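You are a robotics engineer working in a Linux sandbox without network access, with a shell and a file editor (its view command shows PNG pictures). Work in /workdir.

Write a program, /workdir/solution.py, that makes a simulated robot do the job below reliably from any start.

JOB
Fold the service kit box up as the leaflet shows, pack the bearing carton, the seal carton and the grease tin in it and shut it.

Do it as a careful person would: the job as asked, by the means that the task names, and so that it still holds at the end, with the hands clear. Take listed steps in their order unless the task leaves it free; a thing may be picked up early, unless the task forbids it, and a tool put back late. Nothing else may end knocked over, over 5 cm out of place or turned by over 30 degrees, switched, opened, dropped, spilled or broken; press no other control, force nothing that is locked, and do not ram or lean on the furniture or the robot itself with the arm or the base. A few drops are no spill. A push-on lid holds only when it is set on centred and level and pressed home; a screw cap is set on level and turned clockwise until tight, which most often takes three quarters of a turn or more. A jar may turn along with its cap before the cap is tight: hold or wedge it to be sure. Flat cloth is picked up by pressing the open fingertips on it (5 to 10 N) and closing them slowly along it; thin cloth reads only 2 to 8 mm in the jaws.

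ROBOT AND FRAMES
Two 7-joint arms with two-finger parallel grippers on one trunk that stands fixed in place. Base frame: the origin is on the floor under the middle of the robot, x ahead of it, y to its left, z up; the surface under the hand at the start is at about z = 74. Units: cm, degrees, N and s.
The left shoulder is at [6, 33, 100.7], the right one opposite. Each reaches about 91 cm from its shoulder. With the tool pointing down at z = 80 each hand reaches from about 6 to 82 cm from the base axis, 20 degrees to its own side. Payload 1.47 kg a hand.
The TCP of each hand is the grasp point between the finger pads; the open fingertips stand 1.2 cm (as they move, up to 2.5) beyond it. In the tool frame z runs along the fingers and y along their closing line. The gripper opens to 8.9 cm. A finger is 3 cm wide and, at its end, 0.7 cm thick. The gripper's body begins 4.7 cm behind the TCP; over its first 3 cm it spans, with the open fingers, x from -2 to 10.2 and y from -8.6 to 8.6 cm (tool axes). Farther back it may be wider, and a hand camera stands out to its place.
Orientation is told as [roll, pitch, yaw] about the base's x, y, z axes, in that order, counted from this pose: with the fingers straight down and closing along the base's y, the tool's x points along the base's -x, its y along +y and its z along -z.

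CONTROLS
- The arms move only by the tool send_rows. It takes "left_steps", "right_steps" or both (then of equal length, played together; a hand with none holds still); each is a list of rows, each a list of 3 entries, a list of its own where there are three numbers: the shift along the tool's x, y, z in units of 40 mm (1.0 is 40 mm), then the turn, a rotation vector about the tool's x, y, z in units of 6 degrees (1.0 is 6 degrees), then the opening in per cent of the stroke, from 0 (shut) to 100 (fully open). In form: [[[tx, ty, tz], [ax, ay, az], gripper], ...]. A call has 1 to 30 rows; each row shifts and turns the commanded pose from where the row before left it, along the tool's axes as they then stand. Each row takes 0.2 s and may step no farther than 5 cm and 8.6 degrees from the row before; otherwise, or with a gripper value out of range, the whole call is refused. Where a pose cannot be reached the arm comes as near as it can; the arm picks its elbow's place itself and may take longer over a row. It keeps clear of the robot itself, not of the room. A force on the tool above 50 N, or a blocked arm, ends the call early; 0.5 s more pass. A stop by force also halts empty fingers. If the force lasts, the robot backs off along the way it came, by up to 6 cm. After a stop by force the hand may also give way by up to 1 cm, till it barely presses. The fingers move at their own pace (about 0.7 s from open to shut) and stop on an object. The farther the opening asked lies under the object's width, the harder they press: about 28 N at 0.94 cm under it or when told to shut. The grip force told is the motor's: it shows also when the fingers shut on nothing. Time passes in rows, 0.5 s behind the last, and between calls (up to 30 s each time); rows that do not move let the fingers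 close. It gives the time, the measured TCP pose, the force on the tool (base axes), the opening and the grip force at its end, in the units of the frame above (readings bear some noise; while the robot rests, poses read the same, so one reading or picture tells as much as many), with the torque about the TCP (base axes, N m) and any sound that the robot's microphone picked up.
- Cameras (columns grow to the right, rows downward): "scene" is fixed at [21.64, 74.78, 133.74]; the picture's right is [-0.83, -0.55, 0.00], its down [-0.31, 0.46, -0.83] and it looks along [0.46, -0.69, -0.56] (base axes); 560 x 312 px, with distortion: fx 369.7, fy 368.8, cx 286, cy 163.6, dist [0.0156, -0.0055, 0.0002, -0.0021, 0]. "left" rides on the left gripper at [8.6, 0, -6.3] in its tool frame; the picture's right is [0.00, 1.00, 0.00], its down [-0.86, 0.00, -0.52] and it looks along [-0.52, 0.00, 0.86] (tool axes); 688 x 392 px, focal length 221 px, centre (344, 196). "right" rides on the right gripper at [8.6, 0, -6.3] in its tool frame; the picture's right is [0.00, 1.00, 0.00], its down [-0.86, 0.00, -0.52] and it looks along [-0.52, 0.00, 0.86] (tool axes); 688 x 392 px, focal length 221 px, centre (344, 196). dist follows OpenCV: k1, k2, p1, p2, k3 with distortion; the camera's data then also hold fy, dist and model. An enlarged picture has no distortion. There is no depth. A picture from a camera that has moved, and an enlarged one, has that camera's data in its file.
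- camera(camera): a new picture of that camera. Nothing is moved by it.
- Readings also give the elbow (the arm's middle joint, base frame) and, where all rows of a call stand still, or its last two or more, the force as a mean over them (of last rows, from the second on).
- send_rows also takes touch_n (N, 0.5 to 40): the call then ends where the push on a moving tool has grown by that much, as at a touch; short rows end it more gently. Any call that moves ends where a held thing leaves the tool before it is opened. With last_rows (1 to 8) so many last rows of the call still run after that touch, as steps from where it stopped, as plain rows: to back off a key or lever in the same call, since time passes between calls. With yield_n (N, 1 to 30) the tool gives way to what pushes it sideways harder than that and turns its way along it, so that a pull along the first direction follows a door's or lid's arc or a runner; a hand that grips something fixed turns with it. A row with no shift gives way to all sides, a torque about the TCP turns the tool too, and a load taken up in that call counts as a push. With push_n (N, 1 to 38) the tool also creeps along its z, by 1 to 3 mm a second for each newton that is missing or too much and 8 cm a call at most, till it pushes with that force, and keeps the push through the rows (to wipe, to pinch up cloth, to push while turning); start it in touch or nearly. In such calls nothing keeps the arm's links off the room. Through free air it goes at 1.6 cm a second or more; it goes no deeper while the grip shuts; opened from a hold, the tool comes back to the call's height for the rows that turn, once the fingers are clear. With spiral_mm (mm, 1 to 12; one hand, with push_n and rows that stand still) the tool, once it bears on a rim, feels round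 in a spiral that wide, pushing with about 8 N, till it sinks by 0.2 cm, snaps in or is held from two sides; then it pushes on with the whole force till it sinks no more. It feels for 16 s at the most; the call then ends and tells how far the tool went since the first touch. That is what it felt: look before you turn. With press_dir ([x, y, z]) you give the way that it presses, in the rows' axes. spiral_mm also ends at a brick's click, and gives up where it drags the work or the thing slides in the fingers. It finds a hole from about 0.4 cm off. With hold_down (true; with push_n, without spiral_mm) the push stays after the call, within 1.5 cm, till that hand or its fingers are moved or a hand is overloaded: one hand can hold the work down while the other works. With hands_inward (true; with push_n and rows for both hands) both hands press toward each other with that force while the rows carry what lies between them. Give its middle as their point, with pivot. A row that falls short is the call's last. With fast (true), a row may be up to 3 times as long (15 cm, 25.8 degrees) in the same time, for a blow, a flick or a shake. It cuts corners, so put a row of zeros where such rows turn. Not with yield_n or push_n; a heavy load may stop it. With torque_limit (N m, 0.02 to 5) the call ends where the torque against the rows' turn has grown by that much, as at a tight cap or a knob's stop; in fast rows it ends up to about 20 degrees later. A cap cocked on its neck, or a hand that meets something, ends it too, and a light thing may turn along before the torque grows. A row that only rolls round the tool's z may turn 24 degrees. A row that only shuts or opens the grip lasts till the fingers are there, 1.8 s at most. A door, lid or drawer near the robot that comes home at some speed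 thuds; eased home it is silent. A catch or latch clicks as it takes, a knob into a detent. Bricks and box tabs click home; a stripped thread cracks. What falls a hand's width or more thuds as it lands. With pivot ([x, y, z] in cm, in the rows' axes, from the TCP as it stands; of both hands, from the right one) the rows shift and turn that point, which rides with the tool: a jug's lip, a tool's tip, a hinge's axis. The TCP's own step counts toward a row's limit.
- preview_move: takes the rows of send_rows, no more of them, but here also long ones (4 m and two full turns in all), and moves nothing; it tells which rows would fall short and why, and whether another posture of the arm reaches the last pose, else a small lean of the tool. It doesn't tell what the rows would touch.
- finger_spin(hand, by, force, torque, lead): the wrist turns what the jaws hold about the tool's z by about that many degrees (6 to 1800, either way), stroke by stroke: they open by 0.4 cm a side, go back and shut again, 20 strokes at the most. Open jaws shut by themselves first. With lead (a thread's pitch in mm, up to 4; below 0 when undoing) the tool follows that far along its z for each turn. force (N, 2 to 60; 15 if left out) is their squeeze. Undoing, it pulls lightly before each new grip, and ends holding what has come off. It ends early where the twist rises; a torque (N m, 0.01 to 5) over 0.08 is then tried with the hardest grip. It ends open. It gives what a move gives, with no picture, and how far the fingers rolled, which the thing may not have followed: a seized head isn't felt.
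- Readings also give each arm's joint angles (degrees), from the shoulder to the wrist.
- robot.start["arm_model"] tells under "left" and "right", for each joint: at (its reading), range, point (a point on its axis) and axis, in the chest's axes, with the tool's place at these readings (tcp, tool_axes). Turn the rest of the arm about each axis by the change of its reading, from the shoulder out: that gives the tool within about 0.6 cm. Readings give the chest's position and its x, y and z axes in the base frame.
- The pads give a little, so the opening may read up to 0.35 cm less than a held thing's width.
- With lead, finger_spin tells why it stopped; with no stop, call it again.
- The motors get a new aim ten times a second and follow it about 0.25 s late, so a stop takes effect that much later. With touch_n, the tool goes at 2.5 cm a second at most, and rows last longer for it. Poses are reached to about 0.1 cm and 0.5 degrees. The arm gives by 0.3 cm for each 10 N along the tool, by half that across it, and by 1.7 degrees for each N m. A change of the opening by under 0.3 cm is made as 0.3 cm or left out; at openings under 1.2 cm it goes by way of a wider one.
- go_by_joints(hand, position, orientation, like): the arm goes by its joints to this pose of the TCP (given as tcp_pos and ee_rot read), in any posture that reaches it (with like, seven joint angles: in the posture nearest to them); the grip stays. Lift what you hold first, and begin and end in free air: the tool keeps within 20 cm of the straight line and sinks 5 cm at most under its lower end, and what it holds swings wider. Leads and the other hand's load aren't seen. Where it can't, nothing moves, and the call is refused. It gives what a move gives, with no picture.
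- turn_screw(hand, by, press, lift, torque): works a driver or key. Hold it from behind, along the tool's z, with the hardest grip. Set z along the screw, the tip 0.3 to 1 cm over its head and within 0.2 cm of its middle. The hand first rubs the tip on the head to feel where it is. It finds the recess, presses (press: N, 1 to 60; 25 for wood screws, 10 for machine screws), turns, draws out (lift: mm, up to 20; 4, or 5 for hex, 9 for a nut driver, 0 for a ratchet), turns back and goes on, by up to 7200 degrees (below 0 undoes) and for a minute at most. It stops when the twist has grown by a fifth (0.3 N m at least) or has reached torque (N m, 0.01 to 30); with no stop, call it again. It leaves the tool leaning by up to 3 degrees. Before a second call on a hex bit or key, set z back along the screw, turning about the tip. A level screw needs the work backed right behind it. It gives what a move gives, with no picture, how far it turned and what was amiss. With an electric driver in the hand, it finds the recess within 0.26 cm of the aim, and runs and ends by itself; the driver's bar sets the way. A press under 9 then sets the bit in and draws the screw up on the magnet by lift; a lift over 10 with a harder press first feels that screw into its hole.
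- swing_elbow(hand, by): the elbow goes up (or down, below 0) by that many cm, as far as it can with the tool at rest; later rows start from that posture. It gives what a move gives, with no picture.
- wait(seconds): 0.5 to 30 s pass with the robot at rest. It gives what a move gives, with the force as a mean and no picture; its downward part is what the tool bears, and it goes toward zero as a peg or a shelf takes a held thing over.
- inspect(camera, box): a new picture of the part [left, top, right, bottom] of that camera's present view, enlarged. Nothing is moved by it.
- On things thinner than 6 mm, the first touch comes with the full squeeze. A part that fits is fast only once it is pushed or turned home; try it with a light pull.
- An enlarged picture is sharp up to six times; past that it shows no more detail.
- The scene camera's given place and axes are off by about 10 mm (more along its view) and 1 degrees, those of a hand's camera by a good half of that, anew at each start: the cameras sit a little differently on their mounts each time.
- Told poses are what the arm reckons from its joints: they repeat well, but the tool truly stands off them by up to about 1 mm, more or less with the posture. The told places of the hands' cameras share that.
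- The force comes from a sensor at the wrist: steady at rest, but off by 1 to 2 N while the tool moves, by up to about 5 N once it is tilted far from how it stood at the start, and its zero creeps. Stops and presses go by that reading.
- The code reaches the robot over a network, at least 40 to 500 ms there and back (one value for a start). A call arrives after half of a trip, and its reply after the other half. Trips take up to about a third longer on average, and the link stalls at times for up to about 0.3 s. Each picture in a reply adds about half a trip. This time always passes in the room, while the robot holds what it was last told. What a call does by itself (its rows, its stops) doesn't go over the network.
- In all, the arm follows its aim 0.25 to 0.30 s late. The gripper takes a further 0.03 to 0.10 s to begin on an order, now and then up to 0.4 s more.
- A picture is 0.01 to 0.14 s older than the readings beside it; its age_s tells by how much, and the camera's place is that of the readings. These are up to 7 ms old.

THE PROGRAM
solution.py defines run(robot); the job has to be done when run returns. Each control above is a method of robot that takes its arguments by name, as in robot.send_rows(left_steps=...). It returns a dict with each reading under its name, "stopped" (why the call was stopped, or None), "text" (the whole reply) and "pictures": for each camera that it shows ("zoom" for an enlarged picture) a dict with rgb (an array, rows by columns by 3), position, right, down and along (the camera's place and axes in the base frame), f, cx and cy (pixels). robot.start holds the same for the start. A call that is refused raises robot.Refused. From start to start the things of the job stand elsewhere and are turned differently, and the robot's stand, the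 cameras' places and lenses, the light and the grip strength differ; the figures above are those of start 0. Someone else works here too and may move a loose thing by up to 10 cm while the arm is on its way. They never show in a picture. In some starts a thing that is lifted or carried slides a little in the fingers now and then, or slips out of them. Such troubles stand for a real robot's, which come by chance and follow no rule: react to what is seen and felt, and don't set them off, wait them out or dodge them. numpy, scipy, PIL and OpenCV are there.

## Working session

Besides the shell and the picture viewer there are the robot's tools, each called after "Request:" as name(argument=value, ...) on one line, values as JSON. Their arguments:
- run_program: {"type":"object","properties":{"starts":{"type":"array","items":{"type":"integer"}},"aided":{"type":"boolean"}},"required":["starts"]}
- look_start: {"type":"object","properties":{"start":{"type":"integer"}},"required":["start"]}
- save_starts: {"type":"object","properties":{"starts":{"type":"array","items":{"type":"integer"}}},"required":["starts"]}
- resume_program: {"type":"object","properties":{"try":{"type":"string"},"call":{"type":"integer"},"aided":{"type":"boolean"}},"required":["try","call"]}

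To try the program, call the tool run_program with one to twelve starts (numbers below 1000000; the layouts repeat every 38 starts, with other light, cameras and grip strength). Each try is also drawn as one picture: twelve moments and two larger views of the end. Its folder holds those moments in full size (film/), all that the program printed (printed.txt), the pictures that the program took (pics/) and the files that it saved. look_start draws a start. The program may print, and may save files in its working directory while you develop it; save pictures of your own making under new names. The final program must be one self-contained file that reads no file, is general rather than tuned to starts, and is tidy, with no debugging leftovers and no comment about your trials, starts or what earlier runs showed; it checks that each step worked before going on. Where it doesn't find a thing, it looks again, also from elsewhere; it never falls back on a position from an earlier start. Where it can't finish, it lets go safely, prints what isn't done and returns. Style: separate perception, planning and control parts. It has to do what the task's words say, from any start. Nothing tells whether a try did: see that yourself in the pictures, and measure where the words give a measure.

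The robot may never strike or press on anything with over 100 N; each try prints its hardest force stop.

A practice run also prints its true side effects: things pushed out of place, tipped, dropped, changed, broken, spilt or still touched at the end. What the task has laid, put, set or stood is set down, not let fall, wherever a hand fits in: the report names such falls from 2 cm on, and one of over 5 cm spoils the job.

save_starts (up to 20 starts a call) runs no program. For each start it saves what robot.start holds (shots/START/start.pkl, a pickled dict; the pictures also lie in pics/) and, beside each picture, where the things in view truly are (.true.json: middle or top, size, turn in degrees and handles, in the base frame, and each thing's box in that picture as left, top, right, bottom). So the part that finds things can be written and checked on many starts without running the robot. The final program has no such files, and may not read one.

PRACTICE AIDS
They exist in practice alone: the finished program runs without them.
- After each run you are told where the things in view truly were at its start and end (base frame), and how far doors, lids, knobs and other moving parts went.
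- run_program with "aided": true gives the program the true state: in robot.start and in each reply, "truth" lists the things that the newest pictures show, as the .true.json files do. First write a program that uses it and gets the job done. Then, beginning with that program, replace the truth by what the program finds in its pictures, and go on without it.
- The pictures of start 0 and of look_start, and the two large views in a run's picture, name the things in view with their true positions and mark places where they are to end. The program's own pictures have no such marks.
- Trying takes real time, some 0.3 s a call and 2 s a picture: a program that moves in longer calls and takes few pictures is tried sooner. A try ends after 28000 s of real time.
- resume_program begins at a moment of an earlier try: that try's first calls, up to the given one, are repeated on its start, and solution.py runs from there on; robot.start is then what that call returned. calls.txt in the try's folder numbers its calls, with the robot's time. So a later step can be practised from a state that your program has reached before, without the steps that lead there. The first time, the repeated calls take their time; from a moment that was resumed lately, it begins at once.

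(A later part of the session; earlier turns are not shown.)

```bash
cd /workdir && cat src/d_see.py
```

```text
# ======================================================================
# Perception
# ======================================================================

def sample(image, pixels):
    """Read an image at pixel places; outside it reads zero."""
    pixels = np.clip(pixels - 0.5, -9, 9999).astype(np.float32)
    grid = pixels if pixels.ndim == 3 else pixels[None]
    return cv2.remap(image.astype(np.float32), grid[..., 0], grid[..., 1], cv2.INTER_LINEAR).reshape(pixels.shape[:-1])


class Picture:
    """A hand camera's picture with its colour classes. The mount is that camera's correction."""

    def __init__(self, data, mount):
        self.mount = mount
        self.told = np.array(data["position"], float), np.column_stack([data[k] for k in ("right", "down", "along")])
        self.focal, self.centre = data["f"], vec(data["cx"], data["cy"])
        self.rgb = np.asarray(data["rgb"], np.float32)
        r, g, b = cv2.split(cv2.GaussianBlur(self.rgb, (0, 0), 0.6))
        self.table = (b > 1.2 * r + 3) & (b > 1.08 * g)
        self.card = (r > 30) & (b < 0.72 * r) & (b > 0.33 * g) & (g > 0.6 * r) & (g < 0.95 * r)
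        self.blueness = b - 0.5 * r

    def camera(self):
        position, axes = self.told
        return position + axes @ self.mount[:3], axes @ spun(np.radians(self.mount[3:]))

    def project(self, points):
        position, axes = self.camera()
        local = (points - position) @ axes
        return self.centre + self.focal * local[..., :2] / np.maximum(local[..., 2:], 0.05)

    def on_plane(self, pixels, z):
        position, axes = self.camera()
        rays = (pixels - self.centre) / self.focal @ axes[:, :2].T + axes[:, 2]
        return position + rays * (z - position[2]) / np.minimum(rays[..., 2:], -1e-3)

    def ignore_floor(self, edge):
        """The floor before the table's edge has much the colour of card."""
        self.card &= self.on_plane(np.indices(self.card.shape[::-1]).T + 0.5, TABLE)[..., 0] > edge - 0.5

    def blobs(self, kind):
        """The pixels of each patch of this kind's colour: under more or less glare, with its label, with its dark sides."""
        white = self.rgb.min(2)
        shades = [kind.colour(*cv2.split(self.rgb - glare * white[..., None])) for glare in (0, 0.4, 0.7)]
        patches = [(shade, np.uint8(shade), 5) for shade in shades]
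        if not kind.round:
            label = cv2.dilate(np.uint8(white > np.maximum(0.72 * self.rgb.max(2), 50)), np.ones((3, 3))) > self.table
            patches += [(shades[1], cv2.morphologyEx(np.uint8(shades[0] | more), cv2.MORPH_OPEN, np.ones((size, size))), 1)
                        for more, size in ((label, 3), (~(self.table | self.card), 4))]
        for coloured, mask, gap in patches:
            count, labels = cv2.connectedComponents(cv2.dilate(mask, np.ones((gap, gap))))
            for label in np.nonzero(np.bincount(labels[coloured & (mask > 0)], minlength=count) > 25)[0]:
                yield np.argwhere((labels == label) & (mask > 0))[:, ::-1] + 0.5

    def draw(self, solids):
        """The mask of some convex solids, each given by its corners."""
        mask = np.zeros(self.card.shape, np.uint8)
        for corners in solids:
            hull = cv2.convexHull(np.rint(8 * np.clip(self.project(corners) - 0.5, -3e4, 3e4)).astype(np.int32))
            cv2.fillConvexPoly(mask, hull, 1, shift=3)
        return mask


class Outline:
    """The box's outline as a picture should show it, matched with the edges between card and table."""

    def __init__(self, box, picture, reach):
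        self.picture = picture
        names, points, pixels, normals = self.expected(box)
        steps = np.arange(-reach - 4, reach + 4.1, 0.5)
        line = pixels[:, None] + normals[:, None] * steps[:, None]
        blue, table, card = (sample(image, line) for image in (picture.blueness, picture.table, picture.card))
        inside, outside, middle = blue[:, 4:-12], blue[:, 12:-4], slice(8, -8)
        fitting = (table[:, 13:-3] > 0.9) & (card[:, :-16] + card[:, 4:-12] > 0.9) & (inside < 0.4 * outside)
        rise = (blue[:, 9:-7] - blue[:, 7:-9]) * fitting / (1 + (steps[middle] / reach) ** 2)
        best, rows = rise.argmax(1), np.arange(len(rise))
        around = (rows[:, None], best[:, None] + np.arange(4, 13))
        level = (blue[around] - blue[around][:, :1]) / np.maximum(blue[around][:, -1:] - blue[around][:, :1], 1)
        offset = steps[middle][best] + 1.9 - 0.5 * np.clip(level, 0, 1).sum(1)
        found = rise[rows, best] > 3
        centre = len(steps) // 2
        wrong = ~found & ((table[:, centre - 6] > 0.9) | (card[:, centre + 6] > 0.9))
        self.found, self.wrong = int(found.sum()), int(wrong.sum())
        self.names, self.points, self.normals = names[found], points[found], normals[found]
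        self.edges = (pixels * normals).sum(1)[found] + offset[found]

    def expected(self, box):
        """Points on the box's outline: their panels, flat places, pixels and outward directions."""
        picture, frames, corners = self.picture, box.frames(), box.corners()
        eye, axes = picture.camera()
        parts = []
        for name, (flat, normals) in RIMS.items():
            matrix, shift = frames[name]
            view = (eye - shift) @ matrix - flat - UP * CARD / 2
            flat = flat + UP * CARD * ((view[:, 2] > 0) != ((view * normals).sum(1) > 0))[:, None]
            world = flat @ matrix.T + shift
            pixels = picture.project(world)
            across = (picture.project(world + 0.05 * np.cross(UP, normals) @ matrix.T) - pixels)[:, ::-1] * (1, -1)
            across /= np.linalg.norm(across, axis=1, keepdims=True) + 1e-9
            inner = picture.project(world + (corners[name].mean(0) - world) * 0.05)
            across *= np.sign(((pixels - inner) * across).sum(1, keepdims=True))
            ahead = ((world - eye) @ axes[:, 2] > 3) & (np.abs(pixels - picture.centre) < picture.centre - 6).all(1)
            parts.append((np.full(len(flat), name)[ahead], flat[ahead], pixels[ahead], across[ahead]))
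        names, points, pixels, normals = map(np.concatenate, zip(*parts))
        names, points, pixels, normals = (np.concatenate([a, b]) for a, b in zip(
            (names, points, pixels, normals), (["base"], [vec(0, 0, 0)], [vec(-99, -99)], [vec(1, 0)])))
        mask = picture.draw(corners.values())
        free = sample(mask, pixels + 2 * normals) + sample(mask, pixels + 5 * normals) < 0.5
        return names[free], points[free], pixels[free], normals[free]

    def misses(self, frames):
        """How many pixels each matched point lies off its edge."""
        world = np.zeros_like(self.points)
        for name in set(self.names):
            own = self.names == name
            world[own] = self.points[own] @ frames[name][0].T + frames[name][1]
        return (self.picture.project(world) * self.normals).sum(1) - self.edges


def fit_box(box, pictures, doubts, mounts=(), reaches=(12, 8, 5, 3, 2)):
    """Fit the box's place, the creases named in doubts (degrees) and the given camera mounts.

    Gives the box, the number of outline points that agree with it and the number that do not."""
    names = list(doubts)
    prior = np.concatenate([box.place, [box.angles[name] for name in names], np.zeros(6 * len(mounts))])
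    spread = np.concatenate([(2, 2, 5), list(doubts.values()), np.full(6 * len(mounts), 0.6)])
    values = np.concatenate([prior[:3 + len(names)], *mounts])

    def apply(values):
        for mount, part in zip(mounts, values[3 + len(names):].reshape(-1, 6)):
            mount[:] = part
        return box.at(values[:3]).folded(dict(zip(names, values[3:])))

    def misses(values):
        frames = apply(values).frames()
        return np.concatenate([outline.misses(frames) for outline in outlines])

    for reach in reaches:
        outlines = [Outline(apply(values), picture, reach) for picture in pictures]
        error = misses(values)
        slopes = np.array([(misses(values + 1e-3 * one) - error) / 1e-3 for one in np.eye(len(values))]).T
        change = np.zeros(len(values))
        for width in np.geomspace(reach, 0.25 * reach, 6):
            weighted = slopes.T / (1 + ((error + slopes @ change) / width) ** 2) ** 2
            change = np.linalg.solve(weighted @ slopes + np.diag(spread ** -2.0),
                                     (prior - values) / spread ** 2 - weighted @ error)
        values = values + change
    close = int((np.abs(misses(values)) < 1.2).sum())
    return apply(values), close, sum(outline.found + outline.wrong for outline in outlines) - close


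class Ground:
    """A map of the table's plane: what the pictures show at each cell."""

    CELL = 0.5
    CORNER = vec(0, -70)
    SHAPE = 200, 280

    def __init__(self, pictures):
        cells = np.dstack([self.CORNER + self.CELL * np.indices(self.SHAPE).transpose(1, 2, 0), np.full(self.SHAPE, TABLE)])
        self.table, self.card = (sum(sample(getattr(picture, kind), picture.project(cells)) for picture in pictures)
                                 for kind in ("table", "card"))
        self.seen = cv2.morphologyEx(np.uint8(self.table > 0.5), cv2.MORPH_OPEN, np.ones((3, 3)))
        votes = self.table[:, 30:-30].mean(1)
        self.first_row = np.argmax((votes > 0.3) & (votes > 0.55 * np.roll(votes, -7)))
        self.edge = self.CORNER[0] + self.CELL * self.first_row

    def places(self, box, yaws):
        """Rough places at which the box's flat shape best matches the card on the map."""
        evidence = (self.card - self.table) / np.maximum(self.card + self.table, 1)
        evidence = cv2.copyMakeBorder(evidence.astype(np.float32), *[70] * 4, cv2.BORDER_CONSTANT)
        matches = []
        for yaw in yaws:
            shape = np.zeros((141, 141), np.uint8)
            for corners in box.at((0, 0, yaw)).corners().values():
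                cv2.fillConvexPoly(shape, cv2.convexHull(np.rint(corners[:, 1::-1] / self.CELL + 70).astype(np.int32)), 1)
            scores = cv2.matchTemplate(evidence, 2.0 * np.float32(shape) - cv2.dilate(shape, np.ones((9, 9))), cv2.TM_CCORR)
            _, score, _, cell = cv2.minMaxLoc(scores)
            matches.append((score, *(self.CORNER + self.CELL * vec(*cell[::-1])), yaw))
        return max(matches)[1:]

    def clear(self, box, things):
        """The cells known to be table top: seen as such, or under the blank or a thing."""
        covered = np.zeros_like(self.seen)
        for corners in [*box.corners().values(), *(thing.corners() for thing in things)]:
            cv2.fillConvexPoly(covered, cv2.convexHull(self.cells(corners)[:, ::-1].astype(np.int32)), 1)
        known = cv2.morphologyEx(self.seen | cv2.dilate(covered, np.ones((5, 5))), cv2.MORPH_CLOSE, np.ones((7, 7)))
        known[:self.first_row] = 0
        return known > 0

    @classmethod
    def cells(cls, points):
        return np.clip(np.rint((points[..., :2] - cls.CORNER) / cls.CELL), 0, np.array(cls.SHAPE) - 1).astype(int)


Kind = namedtuple("Kind", "name width height round colour")
KINDS = (
    Kind("bearing carton", 5.0, 1.7, False, lambda r, g, b: (r > 1.75 * g) & (r > 1.6 * b) & (g < 1.5 * b + 8) & (r > 30)),
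    Kind("seal carton", 4.4, 1.6, False, lambda r, g, b: (g > 1.25 * r + 2) & (g > 1.05 * b) & (g > 18)),
    Kind("grease tin", 4.5, 1.7, True, lambda r, g, b: (b < 0.45 * g) & (g - b > 0.7 * (r - b)) & (r > 80)),
)


class Thing:
    """One of the things to be packed, lying flat with the middle of its underside at foot."""

    def __init__(self, kind, foot, yaw):
        self.kind, self.foot, self.yaw = kind, np.array(foot, float), yaw

    def corners(self, top_only=False):
        kind = self.kind
        angles = self.yaw + (np.arange(0, 360, 10) if kind.round else np.arange(45, 360, 90))
        outline = np.c_[cos(angles), sin(angles)] * kind.width / (2 if kind.round else np.sqrt(2))
        return self.foot + prism(outline, kind.height - 0.1 if top_only else 0, kind.height)


def find_thing(kind, pictures):
    """The thing of this kind that the pictures show most clearly, or None."""
    angles = np.arange(0, 360, 10)
    ways = np.array([cos(angles), sin(angles)])
    best, best_doubt = None, np.inf
    for picture in pictures:
        for pixels in picture.blobs(kind):
            extent = (pixels @ ways).max(0) + 0.4
            guess = picture.on_plane((pixels.min(0) + pixels.max(0)) / 2, TABLE + kind.height)
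            scale = np.linalg.norm(guess - picture.camera()[0]) / picture.focal
            if not (5 < guess[0] < 100 and abs(guess[1]) < 70 and 2.5 < scale * np.ptp(pixels, axis=0).max() < 14):
                continue

            def misses(values, top_only):
                shown = picture.project(Thing(kind, values[:3], values[3]).corners(top_only))
                return np.append((shown @ ways).max(0) - extent, (values[2] - TABLE) / 0.15)

            guesses = [(0, True)] if kind.round else product((0, 30, 60), (True, False))
            fit = min((least_squares(misses, [*guess[:2], TABLE, yaw], args=(top_only,), max_nfev=25)
                       for yaw, top_only in guesses), key=lambda f: f.cost)
            miss = np.sqrt(np.mean(fit.fun ** 2))
            if miss < 0.8 + 0.06 / scale and (miss + 1) * scale < best_doubt:
                best, best_doubt = Thing(kind, fit.x[:3], fit.x[3]), (miss + 1) * scale
    return best


def scan_crease(box, name, pictures, low, high):
    """The angle of one crease at which the box covers most card and least table."""
    evidence = [np.float32(picture.card) - picture.table for picture in pictures]

    def score(angle):
        solids = box.folded({name: angle}).corners().values()
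        return sum(shown[picture.draw(solids) > 0].sum() for picture, shown in zip(pictures, evidence))

    return max(np.arange(low, high + 1, 4.0), key=score)


def scan_ear(box, name, pictures):
    """The angle at which an ear's dark cut edge, or its outline on the table, is found."""
    flat = RIMS[name][0]
    flat = flat[(np.abs(flat[:, 0]) > 11.8) & (np.abs(flat[:, 1]) > EAR_V + 0.8)] + UP * CARD / 2
    angles, scores = np.arange(-64, 101, 2.0), 0
    edges = np.array([flat @ matrix.T + shift for matrix, shift in (box.folded({name: a}).frames()[name] for a in angles)])
    for picture in pictures:
        disc = cv2.getStructuringElement(cv2.MORPH_ELLIPSE, (11, 11))
        red = picture.rgb[..., 0]
        dark = 1 - red / (cv2.morphologyEx(red, cv2.MORPH_CLOSE, disc) + 10)
        dark *= cv2.dilate(np.uint8(picture.card), np.ones((5, 5))) * ~picture.table * (cv2.blur(red, (9, 9)) > 30)
        scores = scores + np.sqrt(sample(cv2.GaussianBlur(dark, (0, 0), 1.2), picture.project(edges))).mean(1)
    return angles[np.argmax(scores)]


class Eyes:
    """What the two hand cameras have shown of the box, the things and the table."""

    def __init__(self, robot):
        self.robot = robot
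        self.mounts = {hand: np.zeros(6) for hand in HANDS}
        self.pictures = [Picture(robot.start["pictures"][hand], self.mounts[hand]) for hand in HANDS]
        self.box, self.things = None, {}
        self.clear, self.edge = None, 0.0
        self.fixed = set()

    def take(self, hands=HANDS):
        self.pictures = [Picture(self.robot.camera(camera=hand)["pictures"][hand], self.mounts[hand]) for hand in hands]
        for picture in self.pictures:
            picture.ignore_floor(self.edge)
        return self.pictures

    def find_blank(self, pictures):
        """Find the flat blank, and learn from it how the cameras sit. Tells whether all pictures agree."""
        edge = Ground(pictures).edge
        for picture in pictures:
            picture.ignore_floor(edge)
        ground, fits = Ground(pictures), []
        for lid_side in (1, -1):
            box = Box((0, 0, 0), lid_side)
            for mount in self.mounts.values():
                mount[:] = 0
            box, good, bad = fit_box(box.at(ground.places(box, range(-90, 90, 5))), pictures, {},
                                     list(self.mounts.values()), (14, 12, 8, 5, 3, 2, 2))
            fits.append((good - bad, good, bad, box, [mount.copy() for mount in self.mounts.values()]))
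        _, good, bad, self.box, mounts = max(fits, key=lambda fit: fit[0])
        for mount, value in zip(self.mounts.values(), mounts):
            mount[:] = value
        return good > 100 and bad < 0.2 * good

    def map_table(self, pictures):
        self.find_things(pictures)
        ground = Ground(pictures)
        self.clear, self.edge = ground.clear(self.box, self.things.values()), ground.edge

    def find_things(self, pictures):
        found = {kind.name: find_thing(kind, pictures) for kind in KINDS}
        found = {name: thing for name, thing in found.items() if thing}
        self.things.update(found)
        return found

    def follow_box(self, scans=()):
        """Bring the box up to date with the newest pictures. Scans: (crease, lowest, highest angle).

        Tells whether the pictures bear it out."""
        pictures, known = self.pictures, self.box
        doubts = {name: 4.0 for name, angle in known.angles.items() if angle and "ear" not in name and name not in self.fixed}
        doubts.update({name: 12.0 for name, _, _ in scans})
        for search in (False, True):
            box = known.at(Ground(pictures).places(known, known.place[2] + np.arange(-40, 41, 4))) if search else known
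            for _ in range(2 if scans else 1):
                for name, low, high in scans:
                    box = box.folded({name: scan_crease(box, name, pictures, low, high)})
                box, good, bad = fit_box(box, pictures, doubts, reaches=(16, 10, 6, 3, 2))
            self.agreement = good, bad
            if good > 30 and bad < 0.35 * good:
                self.box = box
                return True
        return False

    def expect(self, angles, fixed=False):
        """Take creases to stand at these angles; fixed ones are no longer fitted."""
        self.box = self.box.folded(angles)
        self.fixed |= set(angles) if fixed else set()

    def measure_ear(self, name):
        self.box = self.box.folded({name: scan_ear(self.box, name, self.pictures)})
```

```bash
cd /workdir && cat src/e_plan.py src/b_arm.py
```

```text
# ======================================================================
# Planning: tool poses at the box
# ======================================================================

class Crease:
    """A cross-section through a level crease: s runs inward from it and z up from the table."""

    def __init__(self, origin, inward, camera, length):
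        self.origin, self.inward, self.camera, self.length = origin, inward, camera, length

    def direction(self, q):
        return self.inward * q[0] + UP * q[1]

    def point(self, q):
        return self.origin + self.direction(q)

    def section(self, point):
        return vec((point - self.origin) @ self.inward, point[2] - self.origin[2])

    @staticmethod
    def on(angle, radius, out=CARD / 2):
        """A point on the outer face of the panel when it is folded by this angle."""
        return vec(-radius * cos(angle) - out * sin(angle), CARD / 2 + radius * sin(angle) - out * cos(angle))

    def grip(self, q, tilt=0.0, opening=0.0, offset=0.0):
        """The pose with the point that lies offset cm inward along the line of the fingertips at q."""
        axes = tool_axes(-self.inward * sin(tilt) - UP * cos(tilt), self.camera)
        return tips_at(self.point(np.array(q) - offset * vec(cos(tilt), -sin(tilt))), axes, opening)

    def prod(self, q):
        """The pose with the inner corner of the shut fingertips at q."""
        return self.grip(q, offset=TIP_THICKNESS)

    def span(self, outer, inner):
        """The pose with one fingertip at each of two points."""
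        gap = np.array(inner) - outer
        return self.grip(outer, -np.degrees(np.arctan2(gap[1], gap[0])), np.linalg.norm(gap), -np.linalg.norm(gap) / 2)


def crease_of(box, name):
    """The cross-section in which a panel is raised, with the camera on the working hand's side."""
    panel = PANELS[name]
    along, camera, length = {"side": ((0, -3), (0, -1), WALL), "wing": ((0, 22), (0, 1), WING_DEPTH),
                             "wall": ((0, 0), (1, 0), 8.15), "flap": ((0, 0), (1, 0), FLAP_DEPTH)}[name.split()[-1]]
    return Crease(box.point(*(panel.hinge[:2] + along)), -box.direction(*panel.outward), box.direction(*camera), length)


def leaning(box, lean, camera):
    """Tool axes with the wrist leaning by (u, v) for each cm of height and the camera toward (u, v)."""
    return tool_axes(-UP - box.direction(*lean), box.direction(*camera))


def pressing(box, spot, lean, camera):
    """The pose in which the lowest corner of the shut fingertips stands on a spot.

    Close to the robot the hand leans outward, since a straight wrist cannot press evenly."""
    axes = leaning(box, (max(lean[0], np.interp(box.point(*spot)[0], (32, 40), (0.13, -0.12))), lean[1]), camera)
    return tips_at(box.point(*spot), axes, 0.0, -TIP_HALF_WIDTH * np.sign(axes[2, 0]) * (abs(axes[2, 0]) > 0.02))


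def astride_side(box, k, v, lean, opening, outward=0.0):
    """The pose for pinching a side, leaning by degrees toward +v; outward tilts it with the side."""
    axes = leaning(box, (0, np.tan(np.radians(lean))), (0, np.sign(lean)))
    pose = tips_at(box.point(k * SIDE_U, v, 1.5 + TIP_HALF_WIDTH * abs(sin(lean))), axes, opening)
    return tilted_with_side(box, k, pose, outward)


def tilted_with_side(box, k, pose, degrees):
    return swung(pose, box.point(k * SIDE_U, 0, CARD / 2), np.cross(UP, box.direction(k, 0)), degrees)


def astride_front(box, k, opening):
    """The pose for pinching the front wall at one end, leaning toward that end."""
    return tips_at(box.point(6 * k, -EAR_V, 2.1), leaning(box, (0.36 * k, 0), (1, 0)), opening)


def behind_ear(box, k, e, angle, gap=0.0):
    """The pose with one finger's back on an ear at this angle; past 90 the other finger backs the side."""
    hinge, axes = vec(k * SIDE_U, e * EAR_V), leaning(box, (0, 0), (0, e))
    along, outer = vec(-k * sin(angle), e * cos(angle)), vec(k * cos(angle), e * sin(angle))
    finger = hinge + 2.7 * along + outer * (CARD / 2 + gap + np.abs(outer) @ (TIP_THICKNESS / 2, TIP_HALF_WIDTH))
    face = finger[0] + k * TIP_THICKNESS / 2
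    if angle > 90:
        opening = max(k * (hinge[0] - face) + CARD / 2 + np.interp(angle, (95, 125), (1.5, 0.05)) + gap, 0.3)
    else:
        opening = np.interp(angle, (0, 50), (1.5, 4.05 + gap))
    middle = box.point(face + k * opening / 2, finger[1], 2.3)
    return tips_at(tilted_with_side(box, k, (middle, axes), EAR_LEAN)[0],
                   tilted_with_side(box, k, (middle, axes), np.interp(angle, (60, 120), (0, EAR_LEAN)))[1], opening)


def behind_lid(box, wall, lid, radius, lean, gap=0.0):
    """The pose with the shut fingertips on the outside of the lid, radius cm from its crease."""
    along, outer = vec(0, cos(wall + lid), sin(wall + lid)), vec(0, sin(wall + lid), -cos(wall + lid))
    crease = vec(0, FRONT_V + WALL * cos(wall), CARD / 2 + WALL * sin(wall))
    axes = leaning(box, (0, np.tan(np.radians(lean))), (0, -1))
    stand_off = CARD / 2 + gap + TIP_HALF_WIDTH * abs(axes[:, 0] @ box.direction(*outer))
    return tips_at(box.point(*(crease + radius * along + stand_off * outer)), axes)


# ======================================================================
# Planning: the work place, and ways for the blank and the things
# ======================================================================

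EAR_LEAN = 7.0
SLOTS = {"bearing carton": (-3.3, -2.1), "seal carton": (3.6, -2.1), "grease tin": (0.0, 4.3)}
BLANK = (-13.0, -16.6), (13.0, 30.3)
WORK_ZONE = (-19.0, -28.0), (19.0, 39.0)
LID_ZONE = (-14.5, 5.0), (14.5, 36.0)
LOW_CARRY, WALL_CARRY, CARRY_HOVER = 2.6, 4.75, 12.0


def outside(points, zone):
    """How far points lie outside a rectangular zone; below zero inside it."""
    low, high = np.array(zone)
    beyond = np.maximum(low - points[..., :len(low)], points[..., :len(low)] - high)
    return np.linalg.norm(np.maximum(beyond, 0), axis=-1) + np.minimum(beyond.max(-1), 0)


class Bench:
    """The free room on the table, and the plans that depend on it."""

    def __init__(self, clear, edge):
        self.edge = edge
        self.room = cv2.distanceTransform(np.uint8(clear), cv2.DIST_L2, 5) * Ground.CELL
        cells = Ground.CORNER + Ground.CELL * np.argwhere(cv2.dilate(np.uint8(clear), np.ones((3, 3))) > clear)
        self.fence = cells[(cells[:, 0] > edge + 25) & (np.abs(cells[:, 1]) < 52)]

    def room_at(self, points):
        return self.room[tuple(Ground.cells(points).T)]

    def work_place(self, lid_side):
        """Where the blank is folded: square to the robot, between both arms and clear of the leaflet."""
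        ahead = self.fence[np.abs(self.fence[:, 1] - 2 * lid_side) < 24, 0]
        return vec(max(min(52.5, ahead.min(initial=99) - 21), self.edge + 14.8), -5.5 * lid_side, 0)

    def slide(self, box, goal):
        """Places on the way to the goal that keep the blank off the leaflet and on the table."""
        def way(pull, share):
            middle = box.place + (goal - box.place) * share + vec(pull, 0, 0)
            return [*np.linspace(box.place, middle, 9)[1:], *np.linspace(middle, goal, 13)[1:]]

        def cost(places):
            boxes = [box.at(place) for place in places]
            gap = min(outside(b.local(np.c_[self.fence, self.fence[:, :1]]), BLANK).min(initial=9) for b in boxes)
            nearest = min(b.point(u, v)[0] for b in boxes for u, v in ((-5, -3), (-5, 20)))
            return -10 * min(gap, 3) + 10 * max(self.edge + 2 - nearest, 0) + np.abs(np.diff(places, axis=0)[:, 0]).sum() / 10

        return min((way(pull, share) for pull in (0, -3, -6)
                    for share in ((0.4, 0.4, 0.4), (0.8, 0, 0), (0, 0, 0.8), (0.8, 0, 0.8))), key=cost)

    def in_the_way(self, points, boxes):
        """Which points lie in the work zone of the last box or in the sweep of the others."""
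        return np.any([outside(boxes[-1].local(points), WORK_ZONE) < 0]
                      + [outside(box.local(points), BLANK) < 4.5 for box in boxes], axis=0)

    def free_spot(self, thing, others, boxes):
        """A near and handy spot to which a thing can be put aside."""
        spots = np.array([(x, y, TABLE) for x in range(30, 67, 2) for y in range(-54, 55, 2)], float)
        good = self.room_at(spots) > 6.5
        for shift in (vec(0, 2.5, 0), vec(0, -2.5, 0), vec(2.5, 0, 0), vec(-2.5, 0, 0)):
            good &= ~self.in_the_way(spots + shift, boxes)
        for other in others:
            good &= np.linalg.norm(spots - other.foot, axis=1) > 10.5
        if not good.any():
            raise Trouble(f"there is no room to put the {thing.kind.name} aside")
        spots = spots[good]
        return spots[(np.linalg.norm(spots - thing.foot, axis=1) + 3 * np.maximum(36 - spots[:, 0], 0)).argmin()]

    def carry_ways(self, box, start, end):
        """The best ways for a thing's foot, with their costs: low over the table, round the raised lid, else over it."""
        vias = [[], [vec(end[0], start[1], TABLE)]]
        for u in (15, -15, 19, -19):
            vias += [[box.point(u, 4.5)], [box.point(u, 36.5), box.point(u, 4.5)]]
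        ways = []
        for via in vias:
            stops = [start, *via, end]
            points = np.vstack([np.linspace(a, b, int(np.linalg.norm(b - a) / 2.5) + 2) for a, b in zip(stops, stops[1:])])
            local, far = box.local(points), np.linalg.norm(points - start, axis=1) > 6
            near_walls = outside(local, BLANK if box.angles["back wall"] < 8 else ((-9.5, -8.5), (9.5, 9))) < 8
            points[:, 2] = TABLE + np.where(near_walls & (box.angles["far side"] > 8), WALL_CARRY, LOW_CARRY)
            over_lid = box.angles["back wall"] >= 8 and (outside(local, LID_ZONE) < 0).any()
            if over_lid:
                points[:, 2] = TABLE + 7 + 19 * sin(box.angles["back wall"])
            tight = np.maximum(4.5 - self.room_at(points[far]), 0).max(initial=0)
            close = max(34 - points[far, 0].min(initial=99), 0)
            ways.append((len(points) / 40 + 8 * over_lid + 0.3 * tight + 0.1 * close, points))
        return sorted(ways, key=lambda way: way[0])[:4]

    def obstacles(self, box, others):
        frames = box.frames()
        clouds = [flat @ frames[name][0].T + frames[name][1] for name, (flat, _) in RIMS.items()]
        clouds = [cloud[cloud[:, 2] > TABLE + 0.6] for cloud in clouds]
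        clouds += [np.c_[self.fence + (0.6 * z, 0), np.full(len(self.fence), TABLE + z)] for z in (1, 6, 11, 16)]
        for other in others:
            top = other.corners()[len(other.corners()) // 2:]
            clouds += [top + (np.roll(top, 1, 0) - top) * share for share in (0, 0.25, 0.5, 0.75)]
        return np.vstack(clouds)


class Carry:
    """A way of taking a thing: held low by its sides, with the hand leaning about its closing line."""

    def __init__(self, width, yaw, end_yaw, lean, way, goal):
        self.width, self.yaw, self.end_yaw, self.lean, self.way, self.goal = width, yaw, end_yaw, lean, way, goal
        self.axes = tool_axes(vec(-sin(lean), 0, -cos(lean)), vec(1, 0, 0))

    def pose(self, foot, share=0.0):
        """The pose with the thing's foot at a place and this share of the turn made."""
        axes = turn(UP, self.yaw + share * wrap(self.end_yaw - self.yaw)) @ self.axes
        across = np.clip(self.lean / 35, -1.1, 1.1)
        return tips_at(foot + UP * (0.25 + (TIP_HALF_WIDTH - abs(across)) * abs(sin(self.lean))), axes, self.width, across)[:2]

    def route(self):
        shares = np.interp(range(len(self.way)), (1, np.clip(len(self.way) - 1, 2, 8)), (0, 1))
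        return [self.pose(point, share) for point, share in zip(self.way, shares)] + [self.pose(self.way[-1], 1)]

    def poses(self, foot):
        """All that the hand goes through, from over the thing to over the goal."""
        grab, release = self.pose(foot), self.pose(self.goal, 1)
        return [raised(grab, CARRY_HOVER), grab, *self.route()[1:-1:2], release, raised(release, CARRY_HOVER)]

    def crowding(self, poses, obstacles):
        """How much room the hand lacks at the start, at the goal and on the way."""
        rooms = (hand_clearance(poses[1], self.width + 2, obstacles), hand_clearance(poses[-2], self.width + 0.9, obstacles),
                 min(hand_clearance(raised(pose, 0.6), self.width, obstacles) for pose in poses[2:-2]))
        return np.maximum(1.2 - np.array(rooms), 0).sum()


def hand_clearance(pose, opening, obstacles):
    """The least distance from the open hand to any of these points."""
    local = (obstacles - pose[0]) @ pose[1]
    local = local[(np.abs(local[:, :2]) < 13).all(1)]
    local[:, 1] = np.abs(local[:, 1])
    parts = (((-1.5, opening / 2, -1), (1.5, opening / 2 + 1, 2.5)), ((-1.6, 0, -4.7), (1.6, opening / 2 + 3.2, -1)),
             ((-2, -1, -9), (10.2, 8.6, -4.7)), ((-5, -1, -25), (5, 5, -9)))
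    return min(outside(local, part).min(initial=9) for part in parts)


def stretches(arm, poses):
    return np.array([np.linalg.norm(arm.model.reach(*pose)) for pose in poses])


def strain(arm, poses):
    """How near an arm comes to the ends of its joints in these poses."""
    stretch, postures = stretches(arm, poses), []
    for i in sorted({0, 1, stretch.argmin(), stretch.argmax(), len(poses) // 2, len(poses) - 2}):
        postures.append(arm.model.posture(*poses[i]))
        if postures[-1] is None:
            return np.inf
    elbow, wrist, roll = np.array(postures)[:, [3, 5, 6]].T
    return (max(np.abs(roll).max() - 140, 0) / 10 + 20 * (np.ptp(roll) > 220) + max(15 - wrist.min(), 0) / 10
            + max(elbow.max() - 166, 0) / 5 + max(40 - elbow.min(), 0) / 4)


def plan_transfer(arms, bench, box, thing, others, goal, goal_yaw):
    """Choose the hand and the way of taking a thing to a goal; goal_yaw lines its sides up there."""
    obstacles, options = bench.obstacles(box, others), []
    yaws = np.arange(0, 360, 30) if thing.kind.round else thing.yaw + np.arange(0, 360, 90)
    leans = (0, 10, -10, 18, -20) + (-30, -40, -50) * int(thing.foot[0] > 68)
    for (cost, way), yaw, lean in product(bench.carry_ways(box, thing.foot, goal), yaws[np.abs(wrap(yaws)) < 140], leans):
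        for swing in (0,) if goal_yaw is None else (goal_yaw - yaw) % 90 - vec(0, 90):
            carry = Carry(thing.kind.width, yaw, yaw + swing, lean, way, goal)
            poses = carry.poses(thing.foot)
            awkward = abs(lean) / 60 + (abs(wrap(yaw)) + abs(wrap(yaw + swing)) + 2 * abs(swing)) / 600
            for arm in arms:
                stretch, crossing = stretches(arm, poses).max(), max(-arm.side * thing.foot[1] - 5, 0)
                if stretch < 72.5 and (crowding := carry.crowding(poses, obstacles)) < 5:
                    options.append((cost + awkward + crowding + max(stretch - 69, 0) / 2 + crossing / 5, arm, carry, poses))
    best, least = None, 15
    for cost, arm, carry, poses in sorted(options, key=lambda option: option[0])[:60]:
        if cost < least and (total := cost + strain(arm, poses)) < least:
            best, least = (arm, carry), total
    if not best:
        raise Trouble(f"the {thing.kind.name} is out of reach")
    return best


# ======================================================================
# Control: the arms
# ======================================================================

class Rig:
    """The robot with its latest readings and its two arms."""

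    def __init__(self, robot):
        self.robot = robot
        self.reading = dict(robot.start)
        self.clicks = 0
        self.arms = {hand: Arm(self, hand) for hand in HANDS}

    def call(self, control, **arguments):
        reply = getattr(self.robot, control)(**arguments)
        self.reading.update(reply)
        self.clicks += sum(line.count("click") for line in re.findall(r"heard:.*", reply["text"]))
        for hand, arm in self.arms.items():
            if f"({hand} hand)" in (reply["stopped"] or "") and hand + "_steps" not in arguments:
                arm.aim = arm.pose
        return reply

    def together(self, ways):
        """Play one way of equal length for each arm; gives why it stopped early, or None."""
        for first in range(0, len(next(iter(ways.values()))), 30):
            parts = {arm: way[first:first + 30] for arm, way in ways.items()}
            stopped = self.call("send_rows", **{arm.hand + "_steps": arm.rows(part) for arm, part in parts.items()})["stopped"]
            for arm, part in parts.items():
                arm.aim = arm.pose if stopped else tuple(part[-1][:2])
            if stopped:
                return stopped
        return None


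class Arm:
    """One arm. It keeps the pose last asked for, since rows count from there."""

    def __init__(self, rig, hand):
        self.rig, self.hand = rig, hand
        start = rig.reading
        self.side = 1.0 if hand == "left" else -1.0
        self.model = Kinematics(start["arm_model"][hand], np.array(start["chest position"]), start["chest axes"])
        self.aim = self.pose
        self.opening = min(self.width, STROKE)
        self.way_out = []
        self.duty = None

    def read(self, name):
        return np.array(self.rig.reading[f"{self.hand}_{name}"], float)

    @property
    def pose(self):
        return self.read("tcp_pos"), Rotation.from_euler("xyz", self.read("ee_rot"), degrees=True).as_matrix() @ TOOL_DOWN

    @property
    def force(self):
        return self.read("contact_force")

    @property
    def width(self):
        return float(self.read("width"))

    @property
    def tip(self):
        position, axes = self.pose
        return position + axes[:, 2] * tip_length(self.width)

    def rows(self, way):
        (p, a), opening, rows = self.aim, self.opening, []
        for q, b, *rest in way:
            opening = rest[0] if rest else opening
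            rows.append([(a.T @ (q - p) / 4).tolist(), (np.degrees(rotvec(a.T @ b)) / 6).tolist(),
                         float(np.clip(100 * opening / STROKE, 0, 100))])
            p, a = q, b
        return rows

    def follow(self, way, heed_grip=False, **options):
        """Play a list of (position, axes[, opening]); gives why it stopped early, or None.

        Card that leaves the fingers ends the way only with heed_grip."""
        way = [pose for start, end in zip([self.aim] + way, way) for pose in between(start, end, 4.5, 8.4)]
        while way:
            part, way = way[:30], way[30:]
            rows = self.rows(part)
            reply = self.rig.call("send_rows", **{self.hand + "_steps": rows}, **options)
            stopped = reply["stopped"]
            if not stopped:
                self.aim, self.opening = tuple(part[-1][:2]), rows[-1][2] * STROKE / 100
                if "short by" in reply["text"] and np.linalg.norm(self.pose[0] - self.aim[0]) > 1.5:
                    self.aim = self.pose
                    return "out of reach"
                continue
            found = re.search(r"in row (\d+)", stopped)
            row = min(int(found.group(1)), len(part)) - 1 if found else len(part) - 1
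            self.opening = rows[row][2] * STROKE / 100
            before, after = (self.aim if row == 0 else part[row - 1]), part[row]
            line = after[0] - before[0]
            if "row's line" in stopped and line @ line > 1e-8:
                share = (self.pose[0] - before[0]) @ line / (line @ line)
                spin = rotvec(before[1].T @ after[1]) * np.clip(share, 0, 1)
                self.aim = before[0] + line * share, before[1] @ spun(spin)
            else:
                self.aim = self.pose
            if heed_grip or "left the tool" not in stopped:
                return stopped
            rest = part[row + 1:] or part[-1:]
            way = between(self.aim, rest[0], 4.5, 8.4) + rest[1:] + way
        return None

    def sweep(self, way, **options):
        """Play a way that has to run to its end."""
        stopped = self.follow(way, **options)
        if stopped:
            raise Trouble(f"the {self.hand} hand was stopped: {stopped}")

    def line(self, pose, rows=1, step=3.0):
        return between(self.aim, pose, step, rows=rows)

    def shift(self, by, rows=1, step=3.0, **options):
        return self.follow(self.line((self.aim[0] + by, self.aim[1]), rows, step), **options)

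    def rise(self, z, opening=None):
        """Go straight up to this height, if below it."""
        opening = self.opening if opening is None else opening
        if self.aim[0][2] < z - 0.5 or abs(opening - self.opening) > 0.3:
            self.follow(self.line((vec(*self.aim[0][:2], max(z, self.aim[0][2])), self.aim[1], opening), 2))

    def travel(self, position, axes, work=None):
        """Go through free air to a pose, in the plain posture that suits the place of the work there."""
        postures = (self.model.posture(place, axes) for place in (work, position) if place is not None)
        posture = next((posture for posture in postures if posture is not None), None)
        if posture is None:
            raise Trouble(f"the {self.hand} hand cannot reach {np.round(position, 1)}")
        angles = Rotation.from_matrix(axes @ TOOL_DOWN).as_euler("xyz", degrees=True)
        try:
            self.rig.call("go_by_joints", hand=self.hand, position=position.tolist(),
                          orientation=angles.tolist(), like=posture.tolist())
        except self.rig.robot.Refused:
            self.follow(self.line((position, axes)))
        if np.linalg.norm(self.pose[0] - position) > 0.6:
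            self.aim = self.pose
            raise Trouble(f"the {self.hand} hand did not get to {np.round(position, 1)}")
        self.aim = position, axes

    def loaded(self, pose, force, point):
        """What to ask for so that the tool stands at a pose while a force bears on a point of it."""
        shift, spin = self.model.give(self.read("joint angles"), force, np.cross(point - pose[0], force) / 100)
        return (pose[0] - shift, spun(-spin) @ pose[1]) + tuple(pose[2:])

    def touch(self, by, newtons=3.0, step=0.3):
        """Move until something is felt; tells whether it was."""
        return self.shift(by, step=step, touch_n=newtons) is not None

    def press_down(self, newtons, point):
        """From a touch, press straight down and keep the force while the other hand works."""
        pose = self.pose
        goal = self.loaded(pose, newtons * UP, point)
        self.way_out = between(goal, pose, rows=4) + [raised(pose, z) for z in (0.3, 0.6)]
        self.follow(self.line(goal, 4))
        way = unit(goal[0] - pose[0])
        self.rig.call("send_rows", **{self.hand + "_steps": self.rows([self.aim] * 2)},
                      push_n=-newtons * way[2], hold_down=True, press_dir=(self.aim[1].T @ way).tolist())

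    def let_go(self, rise=9.0):
        """Undo a press or a pinch the way it was put on, so that nothing is dragged, and rise."""
        way, self.way_out, self.duty = self.way_out, [], None
        if way:
            self.follow(way + between(way[-1], raised(way[-1], rise), rows=4))
            self.aim = self.pose
```

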